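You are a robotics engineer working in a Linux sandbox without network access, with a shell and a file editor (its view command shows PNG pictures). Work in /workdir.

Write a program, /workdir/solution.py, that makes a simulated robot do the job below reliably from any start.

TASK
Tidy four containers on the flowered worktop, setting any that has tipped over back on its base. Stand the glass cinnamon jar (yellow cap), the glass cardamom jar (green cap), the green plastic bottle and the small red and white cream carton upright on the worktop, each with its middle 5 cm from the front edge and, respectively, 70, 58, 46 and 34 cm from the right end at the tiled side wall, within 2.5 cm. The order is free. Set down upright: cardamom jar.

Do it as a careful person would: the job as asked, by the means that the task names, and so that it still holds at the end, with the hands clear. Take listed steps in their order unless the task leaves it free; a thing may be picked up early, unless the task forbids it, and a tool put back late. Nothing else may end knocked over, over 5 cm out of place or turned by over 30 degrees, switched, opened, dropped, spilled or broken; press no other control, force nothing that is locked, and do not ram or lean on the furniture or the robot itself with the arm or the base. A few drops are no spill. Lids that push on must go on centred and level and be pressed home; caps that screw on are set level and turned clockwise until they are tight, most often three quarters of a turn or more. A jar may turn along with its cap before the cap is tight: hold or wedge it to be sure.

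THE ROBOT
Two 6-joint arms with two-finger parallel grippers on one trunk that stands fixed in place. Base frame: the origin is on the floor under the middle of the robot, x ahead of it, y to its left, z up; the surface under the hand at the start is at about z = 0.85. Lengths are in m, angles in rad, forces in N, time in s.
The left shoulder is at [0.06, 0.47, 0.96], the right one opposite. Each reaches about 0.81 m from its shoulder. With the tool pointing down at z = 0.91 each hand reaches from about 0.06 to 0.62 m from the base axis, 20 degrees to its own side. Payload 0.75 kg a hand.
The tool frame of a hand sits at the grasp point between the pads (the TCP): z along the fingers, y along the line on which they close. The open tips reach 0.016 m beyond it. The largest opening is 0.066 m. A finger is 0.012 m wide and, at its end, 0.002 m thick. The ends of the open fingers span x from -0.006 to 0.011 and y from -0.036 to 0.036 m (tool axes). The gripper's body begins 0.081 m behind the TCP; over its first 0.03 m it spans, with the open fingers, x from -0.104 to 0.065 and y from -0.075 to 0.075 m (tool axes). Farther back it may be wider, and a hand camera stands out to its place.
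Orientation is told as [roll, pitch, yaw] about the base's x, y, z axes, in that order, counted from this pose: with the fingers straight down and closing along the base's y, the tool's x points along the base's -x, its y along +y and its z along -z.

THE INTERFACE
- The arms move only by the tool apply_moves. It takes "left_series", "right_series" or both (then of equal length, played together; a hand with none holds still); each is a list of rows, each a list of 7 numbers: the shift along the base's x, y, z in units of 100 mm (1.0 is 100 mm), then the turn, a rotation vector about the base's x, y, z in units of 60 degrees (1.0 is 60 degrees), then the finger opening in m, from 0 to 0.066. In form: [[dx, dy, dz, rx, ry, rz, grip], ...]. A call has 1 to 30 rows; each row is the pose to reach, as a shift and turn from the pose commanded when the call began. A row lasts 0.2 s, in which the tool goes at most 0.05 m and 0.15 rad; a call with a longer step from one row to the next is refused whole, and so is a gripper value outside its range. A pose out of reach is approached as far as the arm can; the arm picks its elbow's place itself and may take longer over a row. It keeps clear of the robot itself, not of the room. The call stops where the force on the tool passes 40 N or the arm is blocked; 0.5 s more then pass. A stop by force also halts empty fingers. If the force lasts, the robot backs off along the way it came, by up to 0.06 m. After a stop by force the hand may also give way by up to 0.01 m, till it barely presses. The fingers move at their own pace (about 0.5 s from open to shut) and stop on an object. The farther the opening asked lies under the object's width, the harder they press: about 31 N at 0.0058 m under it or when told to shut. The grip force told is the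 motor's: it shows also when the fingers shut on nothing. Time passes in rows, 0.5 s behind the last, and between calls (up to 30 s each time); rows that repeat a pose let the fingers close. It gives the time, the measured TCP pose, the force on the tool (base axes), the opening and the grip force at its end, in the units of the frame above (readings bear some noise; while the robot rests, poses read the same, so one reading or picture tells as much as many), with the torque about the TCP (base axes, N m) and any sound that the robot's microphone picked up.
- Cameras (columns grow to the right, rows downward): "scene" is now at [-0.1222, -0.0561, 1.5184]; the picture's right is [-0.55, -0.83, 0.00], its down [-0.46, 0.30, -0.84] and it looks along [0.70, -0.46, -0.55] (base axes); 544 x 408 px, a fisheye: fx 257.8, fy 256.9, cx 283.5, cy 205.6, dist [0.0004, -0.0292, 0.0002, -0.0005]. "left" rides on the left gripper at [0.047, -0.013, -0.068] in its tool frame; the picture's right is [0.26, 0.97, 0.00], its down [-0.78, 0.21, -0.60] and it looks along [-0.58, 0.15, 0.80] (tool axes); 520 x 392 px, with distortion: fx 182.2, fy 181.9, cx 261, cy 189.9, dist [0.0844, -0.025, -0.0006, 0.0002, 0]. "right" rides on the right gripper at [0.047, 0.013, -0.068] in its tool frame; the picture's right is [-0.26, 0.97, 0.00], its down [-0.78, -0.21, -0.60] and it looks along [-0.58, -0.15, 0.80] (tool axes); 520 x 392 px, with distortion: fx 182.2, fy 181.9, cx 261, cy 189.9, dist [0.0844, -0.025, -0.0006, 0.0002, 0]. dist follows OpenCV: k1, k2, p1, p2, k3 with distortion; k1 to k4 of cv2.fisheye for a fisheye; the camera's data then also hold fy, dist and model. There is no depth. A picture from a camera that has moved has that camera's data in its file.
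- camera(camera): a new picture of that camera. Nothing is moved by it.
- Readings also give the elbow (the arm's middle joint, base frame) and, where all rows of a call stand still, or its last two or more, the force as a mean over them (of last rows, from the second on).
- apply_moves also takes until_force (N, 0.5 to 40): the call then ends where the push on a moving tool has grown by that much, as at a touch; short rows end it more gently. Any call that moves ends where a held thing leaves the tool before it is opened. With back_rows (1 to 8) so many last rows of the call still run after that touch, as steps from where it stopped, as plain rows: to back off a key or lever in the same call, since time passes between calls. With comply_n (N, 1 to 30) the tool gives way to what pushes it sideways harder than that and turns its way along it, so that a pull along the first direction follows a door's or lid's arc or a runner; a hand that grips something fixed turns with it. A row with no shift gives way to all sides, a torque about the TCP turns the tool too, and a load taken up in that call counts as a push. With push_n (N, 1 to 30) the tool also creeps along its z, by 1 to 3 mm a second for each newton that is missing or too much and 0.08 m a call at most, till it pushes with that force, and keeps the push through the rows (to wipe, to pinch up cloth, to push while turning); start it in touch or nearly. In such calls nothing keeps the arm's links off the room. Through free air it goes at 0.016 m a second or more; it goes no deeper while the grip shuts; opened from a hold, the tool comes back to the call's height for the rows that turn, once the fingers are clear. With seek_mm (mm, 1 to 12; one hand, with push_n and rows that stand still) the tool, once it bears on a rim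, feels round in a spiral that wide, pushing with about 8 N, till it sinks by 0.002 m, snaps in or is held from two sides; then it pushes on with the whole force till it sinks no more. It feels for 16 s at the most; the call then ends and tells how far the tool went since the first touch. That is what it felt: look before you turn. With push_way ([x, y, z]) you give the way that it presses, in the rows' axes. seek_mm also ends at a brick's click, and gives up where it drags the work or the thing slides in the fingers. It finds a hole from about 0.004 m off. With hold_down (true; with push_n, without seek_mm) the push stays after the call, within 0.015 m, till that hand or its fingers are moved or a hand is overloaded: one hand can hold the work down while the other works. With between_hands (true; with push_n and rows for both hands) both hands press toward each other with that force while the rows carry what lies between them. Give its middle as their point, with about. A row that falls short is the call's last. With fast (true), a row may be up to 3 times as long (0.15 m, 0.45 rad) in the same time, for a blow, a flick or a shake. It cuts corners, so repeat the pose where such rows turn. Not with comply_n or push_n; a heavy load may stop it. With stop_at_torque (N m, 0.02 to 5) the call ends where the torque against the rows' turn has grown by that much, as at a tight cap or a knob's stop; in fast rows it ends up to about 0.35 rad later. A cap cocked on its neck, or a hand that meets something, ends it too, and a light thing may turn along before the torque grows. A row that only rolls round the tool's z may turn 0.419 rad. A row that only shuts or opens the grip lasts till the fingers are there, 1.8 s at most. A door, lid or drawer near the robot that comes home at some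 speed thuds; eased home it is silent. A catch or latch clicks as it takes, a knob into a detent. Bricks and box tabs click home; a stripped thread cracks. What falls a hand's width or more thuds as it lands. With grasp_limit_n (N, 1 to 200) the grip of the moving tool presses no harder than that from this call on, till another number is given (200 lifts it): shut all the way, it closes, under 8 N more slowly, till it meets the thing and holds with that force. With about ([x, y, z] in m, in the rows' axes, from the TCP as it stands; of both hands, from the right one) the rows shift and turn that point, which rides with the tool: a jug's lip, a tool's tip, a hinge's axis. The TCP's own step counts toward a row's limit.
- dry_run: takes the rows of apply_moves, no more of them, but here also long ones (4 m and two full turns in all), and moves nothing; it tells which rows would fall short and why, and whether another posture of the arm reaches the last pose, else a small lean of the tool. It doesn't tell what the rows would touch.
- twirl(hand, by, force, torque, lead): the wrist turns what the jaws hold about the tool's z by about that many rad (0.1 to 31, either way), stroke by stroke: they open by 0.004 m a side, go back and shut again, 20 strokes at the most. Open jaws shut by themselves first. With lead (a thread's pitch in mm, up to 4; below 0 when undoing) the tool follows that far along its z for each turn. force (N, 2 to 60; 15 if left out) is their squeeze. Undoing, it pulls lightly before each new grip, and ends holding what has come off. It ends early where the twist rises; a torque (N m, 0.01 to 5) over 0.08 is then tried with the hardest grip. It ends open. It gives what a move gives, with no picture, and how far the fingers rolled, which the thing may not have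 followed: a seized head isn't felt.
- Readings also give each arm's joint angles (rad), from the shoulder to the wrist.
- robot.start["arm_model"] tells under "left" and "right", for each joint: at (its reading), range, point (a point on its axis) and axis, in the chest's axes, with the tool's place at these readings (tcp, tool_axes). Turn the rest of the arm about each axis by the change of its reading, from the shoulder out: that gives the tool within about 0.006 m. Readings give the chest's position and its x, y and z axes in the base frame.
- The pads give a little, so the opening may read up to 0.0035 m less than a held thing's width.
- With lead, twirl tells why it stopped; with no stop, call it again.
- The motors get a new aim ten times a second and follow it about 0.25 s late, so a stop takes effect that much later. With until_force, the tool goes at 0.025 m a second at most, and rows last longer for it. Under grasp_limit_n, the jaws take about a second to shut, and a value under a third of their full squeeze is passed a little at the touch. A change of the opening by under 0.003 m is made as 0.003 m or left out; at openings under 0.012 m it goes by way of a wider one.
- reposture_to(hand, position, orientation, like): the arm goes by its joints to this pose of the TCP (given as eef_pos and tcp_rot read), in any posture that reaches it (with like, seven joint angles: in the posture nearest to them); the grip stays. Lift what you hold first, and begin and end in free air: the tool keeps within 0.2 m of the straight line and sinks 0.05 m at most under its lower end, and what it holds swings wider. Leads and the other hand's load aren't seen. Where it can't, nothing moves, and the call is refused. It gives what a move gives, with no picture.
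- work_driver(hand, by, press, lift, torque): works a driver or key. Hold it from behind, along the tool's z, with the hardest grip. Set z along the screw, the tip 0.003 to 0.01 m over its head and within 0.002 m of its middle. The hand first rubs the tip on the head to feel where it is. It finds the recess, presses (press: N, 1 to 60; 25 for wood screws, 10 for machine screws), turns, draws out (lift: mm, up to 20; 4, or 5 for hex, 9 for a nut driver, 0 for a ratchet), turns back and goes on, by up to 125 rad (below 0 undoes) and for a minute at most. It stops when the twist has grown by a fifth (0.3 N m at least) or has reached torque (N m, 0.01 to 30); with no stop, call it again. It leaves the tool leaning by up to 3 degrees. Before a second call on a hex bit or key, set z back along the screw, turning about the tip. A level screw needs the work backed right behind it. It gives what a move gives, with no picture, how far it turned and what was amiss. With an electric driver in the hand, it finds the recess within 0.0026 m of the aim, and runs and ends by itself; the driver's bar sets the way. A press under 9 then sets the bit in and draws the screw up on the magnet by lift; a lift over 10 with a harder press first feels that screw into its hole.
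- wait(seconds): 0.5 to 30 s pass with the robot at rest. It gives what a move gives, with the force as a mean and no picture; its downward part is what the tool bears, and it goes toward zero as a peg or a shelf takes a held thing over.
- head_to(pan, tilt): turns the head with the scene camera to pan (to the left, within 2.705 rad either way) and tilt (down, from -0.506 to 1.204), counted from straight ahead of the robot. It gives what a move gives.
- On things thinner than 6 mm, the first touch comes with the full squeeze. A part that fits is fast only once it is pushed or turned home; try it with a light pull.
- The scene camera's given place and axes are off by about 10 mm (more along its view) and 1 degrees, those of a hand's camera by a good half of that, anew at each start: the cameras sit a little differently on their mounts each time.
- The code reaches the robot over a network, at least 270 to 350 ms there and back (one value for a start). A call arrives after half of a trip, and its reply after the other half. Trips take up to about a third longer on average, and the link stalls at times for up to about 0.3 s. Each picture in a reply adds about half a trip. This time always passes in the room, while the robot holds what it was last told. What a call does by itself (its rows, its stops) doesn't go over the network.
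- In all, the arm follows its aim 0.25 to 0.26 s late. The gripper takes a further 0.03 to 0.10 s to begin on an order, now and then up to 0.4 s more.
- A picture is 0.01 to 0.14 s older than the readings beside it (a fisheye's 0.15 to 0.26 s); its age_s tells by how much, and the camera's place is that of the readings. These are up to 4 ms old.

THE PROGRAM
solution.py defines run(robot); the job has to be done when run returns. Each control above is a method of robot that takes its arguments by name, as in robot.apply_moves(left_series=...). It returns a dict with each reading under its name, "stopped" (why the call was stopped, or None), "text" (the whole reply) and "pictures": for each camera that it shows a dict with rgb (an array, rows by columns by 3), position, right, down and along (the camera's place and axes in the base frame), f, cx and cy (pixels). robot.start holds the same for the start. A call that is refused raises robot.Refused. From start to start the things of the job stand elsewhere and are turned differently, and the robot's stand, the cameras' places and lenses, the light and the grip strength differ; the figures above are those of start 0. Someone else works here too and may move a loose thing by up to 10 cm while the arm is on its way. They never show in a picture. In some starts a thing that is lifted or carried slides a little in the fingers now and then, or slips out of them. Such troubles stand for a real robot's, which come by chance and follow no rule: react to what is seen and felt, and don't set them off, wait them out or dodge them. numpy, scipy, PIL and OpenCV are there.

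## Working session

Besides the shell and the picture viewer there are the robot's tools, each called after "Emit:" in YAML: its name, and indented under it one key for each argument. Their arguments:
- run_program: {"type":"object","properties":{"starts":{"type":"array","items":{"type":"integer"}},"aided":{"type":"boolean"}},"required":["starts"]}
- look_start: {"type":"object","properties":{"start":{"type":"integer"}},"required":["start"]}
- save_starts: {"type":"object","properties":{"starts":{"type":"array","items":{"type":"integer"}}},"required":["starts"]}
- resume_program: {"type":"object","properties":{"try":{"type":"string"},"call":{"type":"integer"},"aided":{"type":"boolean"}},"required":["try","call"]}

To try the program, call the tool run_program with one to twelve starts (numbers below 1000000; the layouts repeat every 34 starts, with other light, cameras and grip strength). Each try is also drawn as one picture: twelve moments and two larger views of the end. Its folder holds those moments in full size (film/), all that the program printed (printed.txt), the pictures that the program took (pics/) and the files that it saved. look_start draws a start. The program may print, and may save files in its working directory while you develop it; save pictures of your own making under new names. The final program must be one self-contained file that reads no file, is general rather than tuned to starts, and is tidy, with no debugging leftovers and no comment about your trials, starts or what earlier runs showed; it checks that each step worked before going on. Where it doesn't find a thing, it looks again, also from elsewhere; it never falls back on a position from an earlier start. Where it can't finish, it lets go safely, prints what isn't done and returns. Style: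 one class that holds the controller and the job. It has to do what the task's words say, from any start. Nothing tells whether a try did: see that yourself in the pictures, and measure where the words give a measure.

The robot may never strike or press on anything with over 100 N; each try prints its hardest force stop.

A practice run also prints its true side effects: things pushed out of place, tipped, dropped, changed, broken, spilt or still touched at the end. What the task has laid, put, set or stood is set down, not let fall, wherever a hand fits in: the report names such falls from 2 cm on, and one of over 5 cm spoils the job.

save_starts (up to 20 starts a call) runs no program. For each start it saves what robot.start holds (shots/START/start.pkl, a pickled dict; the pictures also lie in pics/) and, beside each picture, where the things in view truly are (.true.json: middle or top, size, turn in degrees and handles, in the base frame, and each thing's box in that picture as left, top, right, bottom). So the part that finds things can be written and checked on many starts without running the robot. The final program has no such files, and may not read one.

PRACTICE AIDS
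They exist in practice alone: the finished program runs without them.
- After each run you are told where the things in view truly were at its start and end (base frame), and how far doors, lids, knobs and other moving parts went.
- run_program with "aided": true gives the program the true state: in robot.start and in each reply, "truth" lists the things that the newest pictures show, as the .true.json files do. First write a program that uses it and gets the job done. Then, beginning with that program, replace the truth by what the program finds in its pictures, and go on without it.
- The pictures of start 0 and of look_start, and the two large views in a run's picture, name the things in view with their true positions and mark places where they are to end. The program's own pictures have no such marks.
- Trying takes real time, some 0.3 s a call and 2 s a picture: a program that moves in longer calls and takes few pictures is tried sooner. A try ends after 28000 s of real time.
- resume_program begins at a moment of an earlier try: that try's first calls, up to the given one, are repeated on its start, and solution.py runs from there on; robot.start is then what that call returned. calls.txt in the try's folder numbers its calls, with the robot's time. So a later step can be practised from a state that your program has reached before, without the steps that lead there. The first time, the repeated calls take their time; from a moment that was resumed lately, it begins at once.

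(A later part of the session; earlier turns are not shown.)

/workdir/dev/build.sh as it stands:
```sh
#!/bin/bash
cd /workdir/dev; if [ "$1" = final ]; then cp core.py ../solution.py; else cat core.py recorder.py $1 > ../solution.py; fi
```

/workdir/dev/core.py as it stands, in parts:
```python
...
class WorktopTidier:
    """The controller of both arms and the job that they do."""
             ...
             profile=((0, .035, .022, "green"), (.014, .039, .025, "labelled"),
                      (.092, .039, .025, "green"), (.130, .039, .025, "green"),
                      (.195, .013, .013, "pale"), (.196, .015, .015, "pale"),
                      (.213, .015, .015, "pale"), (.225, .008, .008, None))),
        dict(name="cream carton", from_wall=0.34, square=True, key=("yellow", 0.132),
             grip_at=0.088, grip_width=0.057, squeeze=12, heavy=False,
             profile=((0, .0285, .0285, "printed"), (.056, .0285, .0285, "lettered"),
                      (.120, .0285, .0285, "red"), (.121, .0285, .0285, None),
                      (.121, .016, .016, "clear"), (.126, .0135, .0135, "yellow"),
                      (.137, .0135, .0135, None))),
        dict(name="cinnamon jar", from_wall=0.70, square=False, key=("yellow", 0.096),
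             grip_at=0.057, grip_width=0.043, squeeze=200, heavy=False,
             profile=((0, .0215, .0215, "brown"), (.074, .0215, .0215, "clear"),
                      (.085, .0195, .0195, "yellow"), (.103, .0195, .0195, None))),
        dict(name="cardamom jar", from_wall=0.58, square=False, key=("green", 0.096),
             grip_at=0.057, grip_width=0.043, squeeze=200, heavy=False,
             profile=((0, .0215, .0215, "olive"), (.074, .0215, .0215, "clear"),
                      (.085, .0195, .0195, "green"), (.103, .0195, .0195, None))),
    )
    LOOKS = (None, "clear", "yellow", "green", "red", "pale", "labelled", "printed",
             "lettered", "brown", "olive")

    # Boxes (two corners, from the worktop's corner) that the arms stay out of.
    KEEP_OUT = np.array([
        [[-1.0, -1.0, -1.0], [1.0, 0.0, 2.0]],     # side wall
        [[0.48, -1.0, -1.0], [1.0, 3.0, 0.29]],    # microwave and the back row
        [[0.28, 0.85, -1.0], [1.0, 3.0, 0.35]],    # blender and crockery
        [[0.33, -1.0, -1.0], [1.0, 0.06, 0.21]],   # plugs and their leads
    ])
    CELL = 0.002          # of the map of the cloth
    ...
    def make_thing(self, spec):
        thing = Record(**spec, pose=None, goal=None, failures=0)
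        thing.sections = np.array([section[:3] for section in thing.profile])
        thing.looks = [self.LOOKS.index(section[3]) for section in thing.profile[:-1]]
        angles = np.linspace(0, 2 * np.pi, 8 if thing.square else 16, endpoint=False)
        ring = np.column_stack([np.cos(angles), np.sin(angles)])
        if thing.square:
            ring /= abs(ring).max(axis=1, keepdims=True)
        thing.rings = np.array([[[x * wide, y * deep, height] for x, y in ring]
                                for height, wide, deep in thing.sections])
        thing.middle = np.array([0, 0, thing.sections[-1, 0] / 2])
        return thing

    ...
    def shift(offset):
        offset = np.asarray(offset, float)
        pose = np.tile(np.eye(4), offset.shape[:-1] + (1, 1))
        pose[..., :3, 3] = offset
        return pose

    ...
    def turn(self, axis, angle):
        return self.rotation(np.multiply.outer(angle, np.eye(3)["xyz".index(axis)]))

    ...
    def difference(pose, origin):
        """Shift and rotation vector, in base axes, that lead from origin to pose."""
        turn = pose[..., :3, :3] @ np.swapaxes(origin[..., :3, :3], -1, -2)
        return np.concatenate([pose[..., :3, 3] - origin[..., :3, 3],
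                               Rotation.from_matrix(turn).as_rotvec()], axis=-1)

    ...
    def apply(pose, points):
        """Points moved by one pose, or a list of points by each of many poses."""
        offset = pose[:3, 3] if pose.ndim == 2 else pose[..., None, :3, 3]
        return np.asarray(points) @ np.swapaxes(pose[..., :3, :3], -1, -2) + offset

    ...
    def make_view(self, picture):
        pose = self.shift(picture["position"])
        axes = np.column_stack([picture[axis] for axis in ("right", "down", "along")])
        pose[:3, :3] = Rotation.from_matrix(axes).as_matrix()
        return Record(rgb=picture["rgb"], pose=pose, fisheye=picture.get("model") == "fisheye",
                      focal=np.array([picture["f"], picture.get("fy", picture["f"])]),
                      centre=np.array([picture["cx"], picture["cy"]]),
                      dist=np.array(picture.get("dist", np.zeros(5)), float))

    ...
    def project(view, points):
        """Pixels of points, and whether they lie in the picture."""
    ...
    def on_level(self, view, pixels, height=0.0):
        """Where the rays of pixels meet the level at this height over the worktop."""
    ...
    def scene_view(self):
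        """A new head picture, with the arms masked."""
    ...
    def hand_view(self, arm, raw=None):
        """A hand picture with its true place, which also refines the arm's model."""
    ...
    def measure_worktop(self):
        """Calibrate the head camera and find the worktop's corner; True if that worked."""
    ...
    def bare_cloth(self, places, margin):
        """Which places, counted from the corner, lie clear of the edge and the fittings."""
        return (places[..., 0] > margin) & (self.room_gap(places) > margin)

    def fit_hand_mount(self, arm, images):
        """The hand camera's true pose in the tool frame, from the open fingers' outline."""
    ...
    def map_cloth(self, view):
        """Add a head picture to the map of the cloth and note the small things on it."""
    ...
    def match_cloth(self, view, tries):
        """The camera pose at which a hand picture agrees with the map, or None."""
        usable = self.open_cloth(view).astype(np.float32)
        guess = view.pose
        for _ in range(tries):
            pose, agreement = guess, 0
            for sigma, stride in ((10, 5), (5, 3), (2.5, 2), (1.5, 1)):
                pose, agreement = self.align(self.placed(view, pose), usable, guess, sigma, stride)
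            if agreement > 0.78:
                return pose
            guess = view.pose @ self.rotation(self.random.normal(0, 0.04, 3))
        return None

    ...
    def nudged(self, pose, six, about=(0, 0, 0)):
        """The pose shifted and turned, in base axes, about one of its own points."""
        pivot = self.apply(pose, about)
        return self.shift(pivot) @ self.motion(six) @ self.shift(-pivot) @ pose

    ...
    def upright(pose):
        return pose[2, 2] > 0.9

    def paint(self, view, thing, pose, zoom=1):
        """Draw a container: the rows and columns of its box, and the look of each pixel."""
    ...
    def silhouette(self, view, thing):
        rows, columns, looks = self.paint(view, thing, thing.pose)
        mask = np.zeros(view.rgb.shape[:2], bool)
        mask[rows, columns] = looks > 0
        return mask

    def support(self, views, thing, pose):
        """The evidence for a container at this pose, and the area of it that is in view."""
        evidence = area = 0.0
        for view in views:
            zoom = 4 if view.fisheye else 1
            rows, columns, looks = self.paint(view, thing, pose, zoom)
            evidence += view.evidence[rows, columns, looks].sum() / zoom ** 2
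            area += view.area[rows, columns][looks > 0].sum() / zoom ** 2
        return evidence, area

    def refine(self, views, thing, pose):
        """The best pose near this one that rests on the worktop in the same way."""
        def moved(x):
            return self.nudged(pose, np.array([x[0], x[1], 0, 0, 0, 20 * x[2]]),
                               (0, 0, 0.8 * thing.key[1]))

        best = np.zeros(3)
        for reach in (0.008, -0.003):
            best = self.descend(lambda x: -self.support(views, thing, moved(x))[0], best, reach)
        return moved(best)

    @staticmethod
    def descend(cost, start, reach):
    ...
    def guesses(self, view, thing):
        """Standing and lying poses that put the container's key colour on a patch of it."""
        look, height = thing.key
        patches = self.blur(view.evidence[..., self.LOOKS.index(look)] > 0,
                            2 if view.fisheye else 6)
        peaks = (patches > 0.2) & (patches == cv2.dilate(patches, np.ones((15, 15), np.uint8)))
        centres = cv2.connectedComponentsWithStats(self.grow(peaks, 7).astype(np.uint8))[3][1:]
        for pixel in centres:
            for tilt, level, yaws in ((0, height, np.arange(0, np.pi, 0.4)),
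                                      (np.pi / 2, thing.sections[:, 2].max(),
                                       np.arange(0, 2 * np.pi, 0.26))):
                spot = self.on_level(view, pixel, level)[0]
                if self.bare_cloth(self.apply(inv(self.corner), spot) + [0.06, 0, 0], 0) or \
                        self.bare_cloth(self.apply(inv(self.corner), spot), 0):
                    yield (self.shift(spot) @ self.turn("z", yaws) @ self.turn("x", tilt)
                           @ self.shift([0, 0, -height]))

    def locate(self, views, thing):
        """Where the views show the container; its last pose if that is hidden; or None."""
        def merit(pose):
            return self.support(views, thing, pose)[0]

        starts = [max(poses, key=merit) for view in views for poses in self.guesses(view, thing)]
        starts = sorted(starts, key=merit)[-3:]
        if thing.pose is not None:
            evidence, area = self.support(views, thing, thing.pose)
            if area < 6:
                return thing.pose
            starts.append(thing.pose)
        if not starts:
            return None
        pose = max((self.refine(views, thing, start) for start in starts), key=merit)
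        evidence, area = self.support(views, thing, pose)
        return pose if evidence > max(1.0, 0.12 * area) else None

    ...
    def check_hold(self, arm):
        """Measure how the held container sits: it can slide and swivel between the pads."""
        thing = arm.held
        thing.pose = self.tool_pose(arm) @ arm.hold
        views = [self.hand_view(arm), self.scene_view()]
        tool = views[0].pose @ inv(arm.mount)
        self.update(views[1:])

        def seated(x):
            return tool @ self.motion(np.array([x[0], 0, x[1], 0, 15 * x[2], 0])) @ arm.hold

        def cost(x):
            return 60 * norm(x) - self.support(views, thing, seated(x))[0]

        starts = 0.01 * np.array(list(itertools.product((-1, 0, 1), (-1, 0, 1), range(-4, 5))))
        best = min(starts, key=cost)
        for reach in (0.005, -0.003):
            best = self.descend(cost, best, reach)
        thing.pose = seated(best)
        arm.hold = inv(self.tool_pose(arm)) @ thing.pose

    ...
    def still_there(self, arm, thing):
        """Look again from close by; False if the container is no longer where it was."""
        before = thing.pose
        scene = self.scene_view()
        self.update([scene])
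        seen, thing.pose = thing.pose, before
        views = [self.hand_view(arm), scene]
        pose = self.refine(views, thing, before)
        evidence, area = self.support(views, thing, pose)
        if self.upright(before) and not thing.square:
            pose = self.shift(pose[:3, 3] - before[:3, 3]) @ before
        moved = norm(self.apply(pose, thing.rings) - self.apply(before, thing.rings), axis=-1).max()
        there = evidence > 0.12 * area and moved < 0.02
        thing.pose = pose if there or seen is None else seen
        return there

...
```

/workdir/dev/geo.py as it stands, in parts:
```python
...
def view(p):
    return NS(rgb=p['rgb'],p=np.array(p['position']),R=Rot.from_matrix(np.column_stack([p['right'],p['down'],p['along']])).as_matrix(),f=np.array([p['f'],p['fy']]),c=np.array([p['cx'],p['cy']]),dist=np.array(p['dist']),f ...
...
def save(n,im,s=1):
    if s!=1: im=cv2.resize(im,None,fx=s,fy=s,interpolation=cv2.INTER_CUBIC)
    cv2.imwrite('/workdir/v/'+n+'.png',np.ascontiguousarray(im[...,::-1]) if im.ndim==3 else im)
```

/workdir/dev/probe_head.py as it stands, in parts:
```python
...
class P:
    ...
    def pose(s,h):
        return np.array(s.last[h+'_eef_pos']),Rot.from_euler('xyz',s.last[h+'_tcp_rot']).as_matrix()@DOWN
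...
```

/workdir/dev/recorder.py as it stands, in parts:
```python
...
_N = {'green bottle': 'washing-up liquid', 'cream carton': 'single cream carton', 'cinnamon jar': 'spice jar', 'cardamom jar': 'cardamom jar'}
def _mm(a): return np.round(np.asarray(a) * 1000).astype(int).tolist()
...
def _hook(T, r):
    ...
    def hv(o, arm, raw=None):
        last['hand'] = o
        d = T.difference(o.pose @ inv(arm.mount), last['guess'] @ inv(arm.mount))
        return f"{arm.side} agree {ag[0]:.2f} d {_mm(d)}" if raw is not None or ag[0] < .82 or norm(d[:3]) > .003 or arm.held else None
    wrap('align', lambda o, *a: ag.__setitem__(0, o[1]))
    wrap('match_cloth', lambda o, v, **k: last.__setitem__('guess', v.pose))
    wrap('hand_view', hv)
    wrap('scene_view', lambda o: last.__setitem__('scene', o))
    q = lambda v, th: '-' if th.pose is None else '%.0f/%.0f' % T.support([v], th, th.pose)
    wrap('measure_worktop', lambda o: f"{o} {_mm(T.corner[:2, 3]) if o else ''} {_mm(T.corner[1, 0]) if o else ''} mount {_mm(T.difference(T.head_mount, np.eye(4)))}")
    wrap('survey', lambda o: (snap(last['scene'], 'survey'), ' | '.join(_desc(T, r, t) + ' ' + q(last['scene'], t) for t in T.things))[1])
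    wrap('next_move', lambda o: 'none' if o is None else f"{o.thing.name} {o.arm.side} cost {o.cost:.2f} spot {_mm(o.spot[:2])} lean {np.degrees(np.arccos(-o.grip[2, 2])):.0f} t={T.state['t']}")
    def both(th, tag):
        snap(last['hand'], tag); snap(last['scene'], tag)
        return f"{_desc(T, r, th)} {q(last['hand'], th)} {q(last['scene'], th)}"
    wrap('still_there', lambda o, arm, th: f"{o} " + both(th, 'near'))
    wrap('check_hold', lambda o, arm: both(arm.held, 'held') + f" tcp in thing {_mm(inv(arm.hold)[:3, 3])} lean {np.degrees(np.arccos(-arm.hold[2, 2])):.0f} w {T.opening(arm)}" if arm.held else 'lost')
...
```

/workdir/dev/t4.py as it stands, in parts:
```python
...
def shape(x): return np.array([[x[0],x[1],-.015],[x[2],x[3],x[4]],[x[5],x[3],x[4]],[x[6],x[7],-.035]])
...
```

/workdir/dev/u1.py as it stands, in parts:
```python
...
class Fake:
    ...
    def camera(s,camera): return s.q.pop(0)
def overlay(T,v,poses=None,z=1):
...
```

```bash
cd /workdir/dev; python3 - <<'E'
import re
s=open('core.py').read()
def rep(a,b,n=1):
    global s
    assert s.count(a)>=1,a
    s=s.replace(a,b)
rep('''        angles = np.linspace(0, 2 * np.pi, 8 if thing.square else 16, endpoint=False)
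        ring = np.column_stack([np.cos(angles), np.sin(angles)])
        if thing.square:
            ring /= abs(ring).max(axis=1, keepdims=True)
        thing.rings = np.array([[[x * wide, y * deep, height] for x, y in ring]
                                for height, wide, deep in thing.sections])
''','''        angles = np.linspace(0, 2 * np.pi, 16, endpoint=False)
        circle = np.column_stack([np.cos(angles), np.sin(angles)])
        body = circle / abs(circle).max(axis=1, keepdims=True) if thing.square else circle
        thing.rings = np.array([[[x * wide, y * deep, height]
                                 for x, y in (body if wide > 0.02 else circle)]
                                for height, wide, deep in thing.sections])
''')
rep('''    LOOKS = (None, "clear", "yellow", "green", "red", "pale", "labelled", "printed",
             "lettered", "brown", "olive")
''','''    LOOKS = (None, "yellow", "green", "red", "clear", "pale", "labelled", "printed",
             "lettered", "brown", "olive")
    VIVID = np.isin(LOOKS, ("yellow", "green", "red"))
''')
rep('''        """The evidence for a container at this pose, and the area of it that is in view."""''','''        """The evidence for a container at this pose, and the area of its vivid parts in view."""''')
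rep("view.area[rows, columns][looks > 0].sum()","view.area[rows, columns][self.VIVID[looks]].sum()")
rep('''                spot = self.on_level(view, pixel, level)[0]
                if self.bare_cloth(self.apply(inv(self.corner), spot) + [0.06, 0, 0], 0) or \\
                        self.bare_cloth(self.apply(inv(self.corner), spot), 0):
                    yield (self.shift(spot) @ self.turn("z", yaws) @ self.turn("x", tilt)
                           @ self.shift([0, 0, -height]))
''','''                poses = (self.shift(self.on_level(view, pixel, level)[0]) @ self.turn("z", yaws)
                         @ self.turn("x", tilt) @ self.shift([0, 0, -height]))
                poses = [pose for pose in poses if self.on_worktop(thing, pose)]
                if poses:
                    yield poses

    def on_worktop(self, thing, pose):
        return self.bare_cloth(self.apply(inv(self.corner) @ pose, thing.middle), 0)
''')
rep("if area < 6:","if area < 2:")
rep("return pose if evidence > max(1.0, 0.12 * area) else None","return pose if evidence > max(1.0, 0.3 * area) and self.on_worktop(thing, pose) else None")
rep("evidence > 0.12 * area and moved","evidence > 0.3 * area and moved")
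rep('(.121, .016, .016, "clear"), (.126, .0135, .0135, "yellow"),','(.121, .015, .015, "clear"), (.126, .0135, .0135, "yellow"),')
open('core.py','w').write(s)
E
cat > ed.py <<'E'
s=open('/workdir/dev/core.py').read()
def rep(a,b):
    global s
    assert s.count(a)==1,(s.count(a),a)
    s=s.replace(a,b)
def method(name,new):
    "replace a whole method"
    global s
    import re
    m=re.search(r'(    @staticmethod\n)?    def '+name+r'\(.*?(?=\n\n    (?:def |@|# ---)|\n\n\ndef )',s,re.S); assert m,name
    s=s[:m.start()]+new.strip('\n')+s[m.end():] if new.strip() else s[:m.start()]+s[m.end()+2:]
def done(): open('/workdir/dev/core.py','w').write(s)
E
python3 u1.py
```

```text
3 True [ 0.2173 -0.6675] -0.0025 3.4201600551605225
0.7210836410522461
   green [378, -289, 875] y-91 t90 (err [0, 2, 0] y-1 true t90) [21.1 22.9]Traceback (most recent call last):
  File "/workdir/dev/u1.py", line 28, in <module>
    for th in T.things: print('  ',_desc(T,R,th),np.round(T.support([v],th,th.pose),1))
                                                          ~~~~~~~~~^^^^^^^^^^^^^^^^
  File "/workdir/dev/core.py", line 585, in support
    rows, columns, looks = self.paint(view, thing, pose, zoom)
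                           ~~~~~~~~~~^^^^^^^^^^^^^^^^^^^^^^^^^
  File "/workdir/dev/core.py", line 558, in paint
    pixels, inside = self.project(view, self.apply(pose, thing.rings))
                                        ~~~~~~~~~~^^^^^^^^^^^^^^^^^^^
  File "/workdir/dev/core.py", line 164, in apply
    offset = pose[:3, 3] if pose.ndim == 2 else pose[..., None, :3, 3]
                            ^^^^^^^^^
AttributeError: 'NoneType' object has no attribute 'ndim'
```

View /workdir/v/a.png

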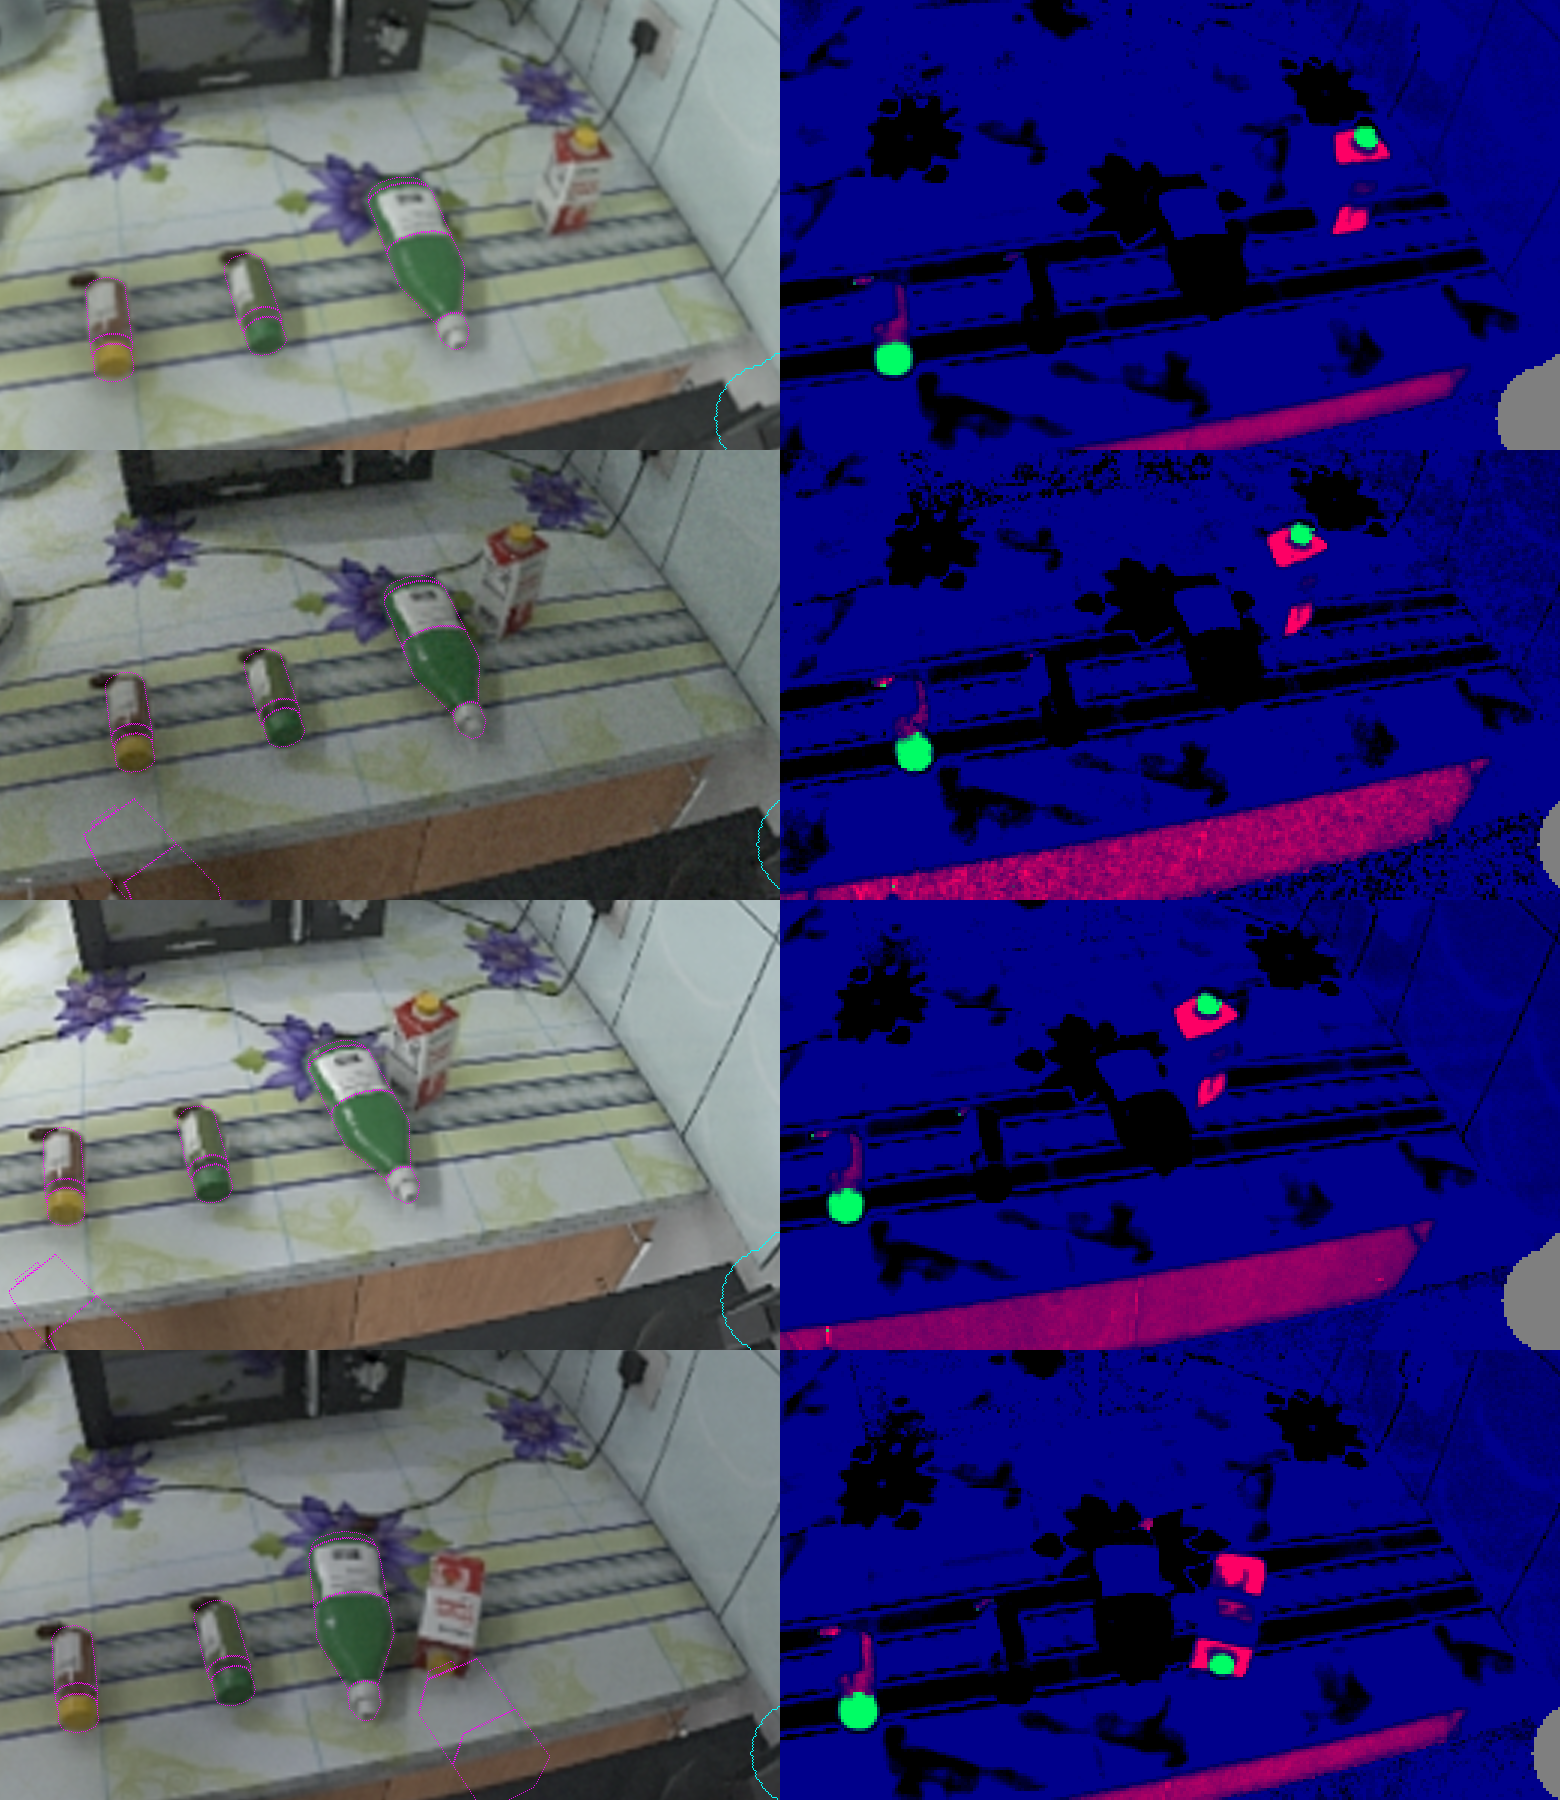

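```bash
cd /workdir/dev; python3 - <<'E'
from ed import *
method('support','''
    def support(self, views, thing, pose):
        """The evidence for a container at this pose."""
        total = 0.0
        for view in views:
            zoom = 4 if view.fisheye else 1
            total += view.evidence[self.paint(view, thing, pose, zoom)].sum() / zoom ** 2
        return total

    def shows(self, views, thing, pose):
        """Whether the container's vivid parts are seen at this pose; None if they are hidden."""
        evidence = area = 0.0
        for view in views:
            rows, columns, looks = self.paint(view, thing, pose)
            evidence += view.evidence[rows, columns, looks][self.VIVID[looks]].sum()
            area += view.area[rows, columns][self.VIVID[looks]].sum()
        return bool(evidence > 0.2 * area) if area > 1.5 else None
''')
method('refine','''
    def refine(self, views, thing, pose):
        """The best pose near this one that rests on the worktop in the same way."""
        def moved(x):
            return self.nudged(pose, np.array([x[0], x[1], 0, 0, 0, 20 * x[2]]),
                               (0, 0, 0.8 * thing.key[1]))

        def cost(x):
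            return 1000 * max(norm(x[:2]) - 0.025, 0) - self.support(views, thing, moved(x))

        return moved(self.descend(cost, np.zeros(3)))
''')
method('descend','''
    @staticmethod
    def descend(cost, best):
        for reach in (0.007, -0.003):
            simplex = np.vstack([best, best + reach * np.eye(len(best))])
            best = minimize(cost, best, method="Nelder-Mead", options=dict(
                initial_simplex=simplex, xatol=2e-4, fatol=np.inf, maxfev=120)).x
        return best
''')
method('locate','''
    def locate(self, views, thing):
        """Where the views show the container; its last pose if that is hidden; or None."""
        def merit(pose):
            return self.support(views, thing, pose)

        starts = [max(poses, key=merit) for view in views for poses in self.guesses(view, thing)]
        starts = sorted(starts, key=merit)[-3:]
        if thing.pose is not None:
            if self.shows(views, thing, thing.pose) is None:
                return thing.pose
            starts.append(thing.pose)
        poses = [self.refine(views, thing, start) for start in starts]
        return max((pose for pose in poses if self.shows(views, thing, pose) and merit(pose) > 0),
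                   key=merit, default=None)
''')
rep('''            return 60 * norm(x) - self.support(views, thing, seated(x))[0]
''','''            return 60 * norm(x) - self.support(views, thing, seated(x))
''')
rep('''        best = min(starts, key=cost)
        for reach in (0.005, -0.003):
            best = self.descend(cost, best, reach)
        thing.pose = seated(best)
''','''        thing.pose = seated(self.descend(cost, min(starts, key=cost)))
''')
rep('''        evidence, area = self.support(views, thing, pose)
        if self.upright(before)''','''        if self.upright(before)''')
rep("there = evidence > 0.3 * area and moved < 0.02","there = moved < 0.02 and self.shows(views, thing, pose)")
done()
E
sed -i "s|'%.0f/%.0f' % T.support(\[v\], th, th.pose)|'e%.0f' % T.support([v], th, th.pose)|" recorder.py; python3 u1.py
```

```text
3 True [ 0.2173 -0.6675] -0.0025 3.9999334812164307
0.606654167175293
   green [378, -289, 875] y-91 t90 (err [0, 2, 0] y-1 true t90) 21.1
   cream [435, -485, 916] y-7 t0 (err [0, 3, 0] y-8 true t0) 5.2
   cinnamon [357, 54, 871] y-88 t90 (err [-4, 2, -1] y2 true t90) 4.6
   cardamom [361, -98, 871] y-86 t90 (err [1, 4, -1] y4 true t90) 3.6
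   right [1, 1, 1, 1, 1, 1, 1, 1, 1, 1, 1, 1] [8, -3, 4, -27, 18, -7, 3, 4, -2, -1, -2, 1, -1, -1, -1, -6, 3, -1] 0.4144909580548604
   left [1, 1, 1, 1, 1, 1, 1] [-4, 2, -3, 14, -29, -28, -9, 0, -1, 4, -2, 0, -2, 1, -1, 8, 0, -3] 0.3792621408190046
cinnamon jar left 0.4494395102393195 0.21132373809814453
11 True [ 0.271 -0.668] 0.0 3.025296688079834
0.7093534469604492
   green [431, -291, 875] y-91 t90 (err [3, 0, 0] y-1 true t90) 18.8
   cream [497, -394, 916] y115 t0 (err [1, 2, 0] y2 true t0) 4.4
   cinnamon [414, 54, 871] y-88 t90 (err [3, 2, -1] y2 true t90) 3.6
   cardamom [413, -99, 871] y-87 t90 (err [3, 3, -1] y3 true t90) 4.7
   right [1, 1, 1, 1, 1, 1, 1, 1, 1, 1, 1, 1] [26, -5, 7, -83, 17, -15, 7, 4, -2, -7, -2, 2, -1, 0, -1, -1, -2, -2] 0.46831510464350384
   left [1, 1, 0, 1, 1, 1, 1] [10, -41, 34, -7, -56, -22, -8, -17, -9, -8, -5, 1, 0, 2, -4, 9, -7, -2] 0.5051360470908028
cinnamon jar left 0.45139210400213986 0.14852595329284668
20 True [ 0.271 -0.62 ] 0.0 3.1011369228363037
0.506389856338501
   green [422, -234, 875] y-84 t90 (err [1, 0, 0] y-1 true t90) 19.0
   cream [480, -304, 916] y130 t0 (err [-1, 2, 0] y12 true t0) 4.2
   cinnamon [412, 103, 871] y-89 t90 (err [1, 1, -1] y1 true t90) 4.5
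   cardamom [413, -50, 871] y-87 t90 (err [3, 2, -1] y3 true t90) 3.1
   right [1, 1, 1, 1, 1, 1, 1, 1, 1, 1, 1, 1] [0, -9, 0, 27, 69, 3, 14, -6, -3, -1, 2, 0, -2, 1, -1, -6, 7, 0] 0.4302550156911214
   left [1, 1, 1, 1, 1, 1, 1] [-16, 1, 8, 55, -37, 55, -4, -4, 0, 4, -7, -1, -1, 1, -1, 2, 6, 6] 0.34461419922964914
cinnamon jar left 0.4797019450851099 0.1479175090789795
34 True [ 0.22  -0.618] 0.0 3.1608097553253174
0.6431684494018555
   green [366, -182, 875] y-99 t90 (err [0, 1, 0] y-2 true t90) 20.7Traceback (most recent call last):
  File "/workdir/dev/u1.py", line 28, in <module>
    for th in T.things: print('  ',_desc(T,R,th),np.round(T.support([v],th,th.pose),1))
                                                          ~~~~~~~~~^^^^^^^^^^^^^^^^
  File "/workdir/dev/core.py", line 585, in support
    total += view.evidence[self.paint(view, thing, pose, zoom)].sum() / zoom ** 2
                           ~~~~~~~~~~^^^^^^^^^^^^^^^^^^^^^^^^^
  File "/workdir/dev/core.py", line 558, in paint
    pixels, inside = self.project(view, self.apply(pose, thing.rings))
                                        ~~~~~~~~~~^^^^^^^^^^^^^^^^^^^
  File "/workdir/dev/core.py", line 164, in apply
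    offset = pose[:3, 3] if pose.ndim == 2 else pose[..., None, :3, 3]
                            ^^^^^^^^^
AttributeError: 'NoneType' object has no attribute 'ndim'
```

```bash
cd /workdir/dev; cat > u2.py <<'E'
from u1 import *
exec(open('recorder.py').read())
import os
def truepose(T,th,t):
    h = {'green bottle': .1125, 'cream carton': .0665}.get(th.name, .05)
    return T.shift(t['centre'])@T.turn('z',np.radians(t['yaw']))@T.turn('x',np.pi/2*(t['tilt']>45))@T.shift([0,0,-h])
def load(s):
    L=pickle.load(open(f'../runs/004_start{s}/log.pkl','rb')); R=Fake(L[0][2]); T=WorktopTidier(R)
    R.truth={t['name']:t for n,k,o in L for t in o['truth']}
    S=[o for n,k,o in L[1:] if 'scene' in o['pictures']]; R.q=S[1:]+S[:1]*2; T.state=L[3][2]
    T.measure_worktop(); v=T.scene_view()
    return L,R,T,v
def crop(T,v,th,p,z,half):
    im=overlay(T,v,[p if t is th else None for t in T.things],z); u=(T.project(v,T.apply(p,th.middle))[0]*z).astype(int)
    im=cv2.copyMakeBorder(im,half,half,half,half,0); u=np.clip(u,0,np.array(v.rgb.shape[1::-1])*z); return im[u[1]:u[1]+2*half,u[0]:u[0]+2*half]
if __name__=='__main__':
  ims=[]
  for s in (34,11):
    L,R,T,v=load(s)
    for th in T.things: th.pose=truepose(T,th,R.truth[_N[th.name]])
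    T.map_cloth(v); th=T.things[1]; p=T.refine([v],th,th.pose); print(T.support([v],th,th.pose),T.support([v],th,p),T.shows([v],th,p),_mm(T.difference(p,th.pose)))
    for P in T.guesses(v,th):
        m=[T.support([v],th,p) for p in P]; k=np.argmax(m); print(P[k][:3,3].round(3),np.round(max(m),1))
    row=[crop(T,v,th,th.pose,6,190)]
    for arm in T.arms:
        P=[(L[i-1][2],T.make_view(o['pictures'][arm.side])) for i,(n,k,o) in enumerate(L) if i and arm.side in o['pictures']]
        T.state=P[0][0]; arm.mount=T.fit_hand_mount(arm,[arm.camera.rgb,P[0][1].rgb,P[1][1].rgb]); V=[]
        al=T.align; ag=[]
        def f(*a): o=al(*a); ag.append(round(float(o[1]),2)); return o
        T.align=f
        for st,p in P:
            ag.clear(); T.state=st; V.append(T.hand_view(arm,p)); print(ag[3::4],end='')
        print(); T.align=al
        if arm.side=='right':
            V.sort(key=lambda w:-T.silhouette(w,th).sum()); row+=[crop(T,w,th,th.pose,2,190) for w in V[:3]]
    ims.append(np.hstack(row))
  save('a',np.vstack(ims))
E
python3 u2.py
```

```text
7.028942010854919 7.305817098093247 False [-1, 1, 0, 0, 0, 0]
[ 0.226 -0.214  0.85 ] -6.3
[ 0.163 -0.253  0.878] 4.9
[0.242 0.081 0.85 ] -13.2
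[0.188 0.138 0.878] -1.4
[0.95][0.93][0.93][0.92][0.92][0.91][0.95][0.94][0.92][0.92][0.94][0.95][0.94][0.88][0.94]
[0.95][0.95][0.92][0.92][0.92][0.91][0.91]
4.151107352292785 4.4008082666571475 True [1, 2, 0, 0, 0, -21]
[ 0.494 -0.395  0.85 ] 4.0
[ 0.507 -0.406  0.878] 1.1
[0.28  0.039 0.85 ] -9.5
[0.236 0.087 0.878] -1.4
[0.92][0.93][0.94][0.92][0.91][0.93][0.94][0.91][0.93][0.93][0.92][0.94][0.94][0.93][0.94]
[0.94][0.95][0.16, 0.14][0.79][0.9][0.94][0.9]
```

View /workdir/v/a.png

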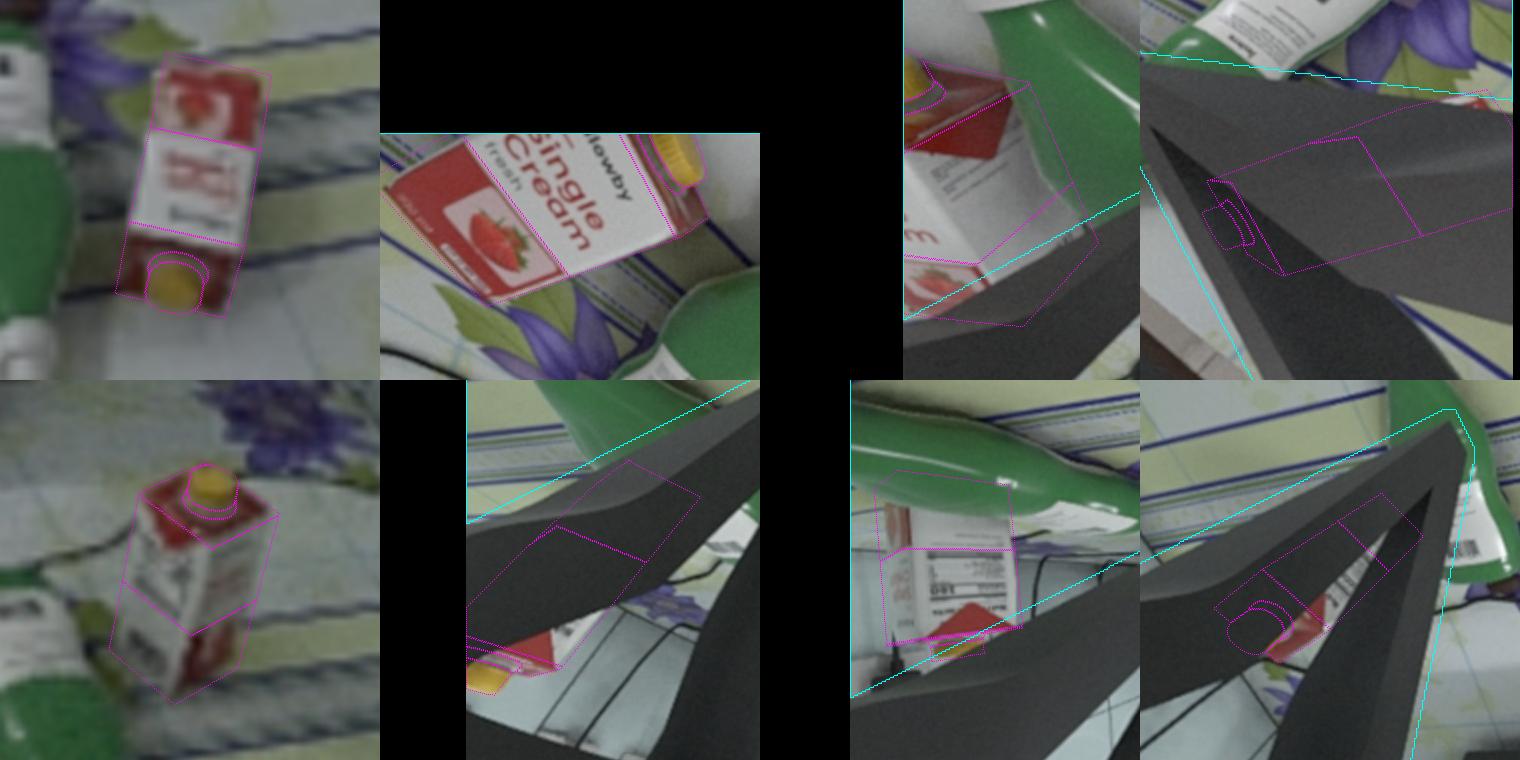

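```bash
cd /workdir/dev; python3 - <<'E'
from ed import *
rep('''            rows, columns, looks = self.paint(view, thing, pose)
            evidence += view.evidence[rows, columns, looks][self.VIVID[looks]].sum()
            area += view.area[rows, columns][self.VIVID[looks]].sum()
        return bool(evidence > 0.2 * area) if area > 1.5 else None
''','''            rows, columns, looks = self.paint(view, thing, pose, view.zoom)
            weights = self.VIVID[looks] / view.zoom ** 2
            evidence += (weights * view.evidence[rows, columns, looks]).sum()
            area += (weights * view.area[rows, columns]).sum()
        return bool(evidence > 0) if area > 1.5 else None
''')
method('support','''
    def support(self, views, thing, pose):
        """The evidence for a container at this pose."""
        return sum(view.evidence[self.paint(view, thing, pose, view.zoom)].sum() / view.zoom ** 2
                   for view in views)
''')
rep('''        return Record(rgb=picture["rgb"], pose=pose, fisheye=picture.get("model") == "fisheye",
''','''        fisheye = picture.get("model") == "fisheye"
        return Record(rgb=picture["rgb"], pose=pose, fisheye=fisheye, zoom=4 if fisheye else 1,
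''')
rep("if agreement > 0.78:","if agreement > 0.83:")
done()
E
./build.sh
```

```text
(no output)
```

Emit:
run_program:
  starts: [3]
  aided: true

```text
start 3: the program ran to its end; ended at 460 s after 198 calls; force stops 0; side effects: none; picture: runs/006_start3/film.png
truly, at the start (base frame, m): spice jar middle [0.361, 0.052, 0.872], turned -90.0 degrees; front worktop top [0.345, 0.25, 0.85], turned -90.0 degrees; cardamom jar middle [0.36, -0.102, 0.872], turned -90.0 degrees; washing-up liquid middle [0.378, -0.291, 0.875], turned -90.0 degrees; single cream carton middle [0.435, -0.488, 0.916], turned 91.0 degrees; lid middle [0.435, -0.488, 0.981], turned 91.0 degrees; plastic milk jug middle [0.561, 0.555, 0.925], turned 120.0 degrees; pitted date middle [0.521, -0.29, 0.858], turned 0.0 degrees; blender jar middle [0.587, 0.27, 1.068], turned -90.0 degrees; blender lid middle [0.588, 0.269, 1.17], turned -90.0 degrees; blender drive coupling middle [0.588, 0.269, 0.968], turned to 0.0 degrees (shut 0.0, open 360.0); lid shutter middle [0.604, 0.274, 1.181], slid to 0.0 (shut 0.0, open 0.014); tall glass middle [0.54, 0.68, 0.918], turned -90.0 degrees; blender cord middle [0.598, -0.282, 0.863]; blender base middle [0.588, 0.269, 0.919], turned -90.0 degrees; blender speed dial middle [0.517, 0.221, 0.89], turned to 0.0 degrees (shut 0.0, open 100.0)
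truly, at the end (base frame, m): spice jar middle [0.273, 0.027, 0.9], turned -126.0 degrees; front worktop top [0.345, 0.25, 0.85], turned -90.0 degrees; cardamom jar middle [0.269, -0.092, 0.9], turned -129.0 degrees; washing-up liquid middle [0.272, -0.209, 0.963], turned -140.0 degrees; single cream carton middle [0.272, -0.326, 0.916], turned 92.0 degrees; blender lid middle [0.588, 0.269, 1.17], turned -90.0 degrees; lid shutter middle [0.604, 0.274, 1.181], slid to 0.0 (shut 0.0, open 0.014); lid middle [0.272, -0.326, 0.981], turned 92.0 degrees
truly, parts that move: blender drive coupling turns from 0 (shut) to 360 (open) degrees: 0 at the start, 0 to 0 on the way, 0 at the end; lid shutter slides from 0 (shut) to 14 (open) mm: 0 at the start, 0 to 0 on the way, 0 at the end; blender speed dial turns from 0 (shut) to 100 (open) degrees: 0 at the start, 0 to 0 on the way, 0 at the end; right cupboard door turns from 0 (shut) to 108 (open) degrees: 0 at the start, 0 to 0 on the way, 0 at the end; microwave power dial turns from 0 (shut) to 180 (open) degrees: 180 at the start, 180 to 180 on the way, 180 at the end; microwave door turns from 0 (shut) to 100 (open) degrees: 0 at the start, 0 to 0 on the way, 0 at the end; narrow cupboard door turns from 0 (shut) to 108 (open) degrees: 0 at the start, 0 to 0 on the way, 0 at the end; microwave timer dial turns from 0 (shut) to 300 (open) degrees: 0 at the start, 0 to 0 on the way, 0 at the end
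Done: the green bottle stands 0.1 cm from its place.
Done: the cream carton stands 0.5 cm from its place.
Not done: the cinnamon jar is not upright.
Done: the cardamom jar stands 0.4 cm from its place.
```

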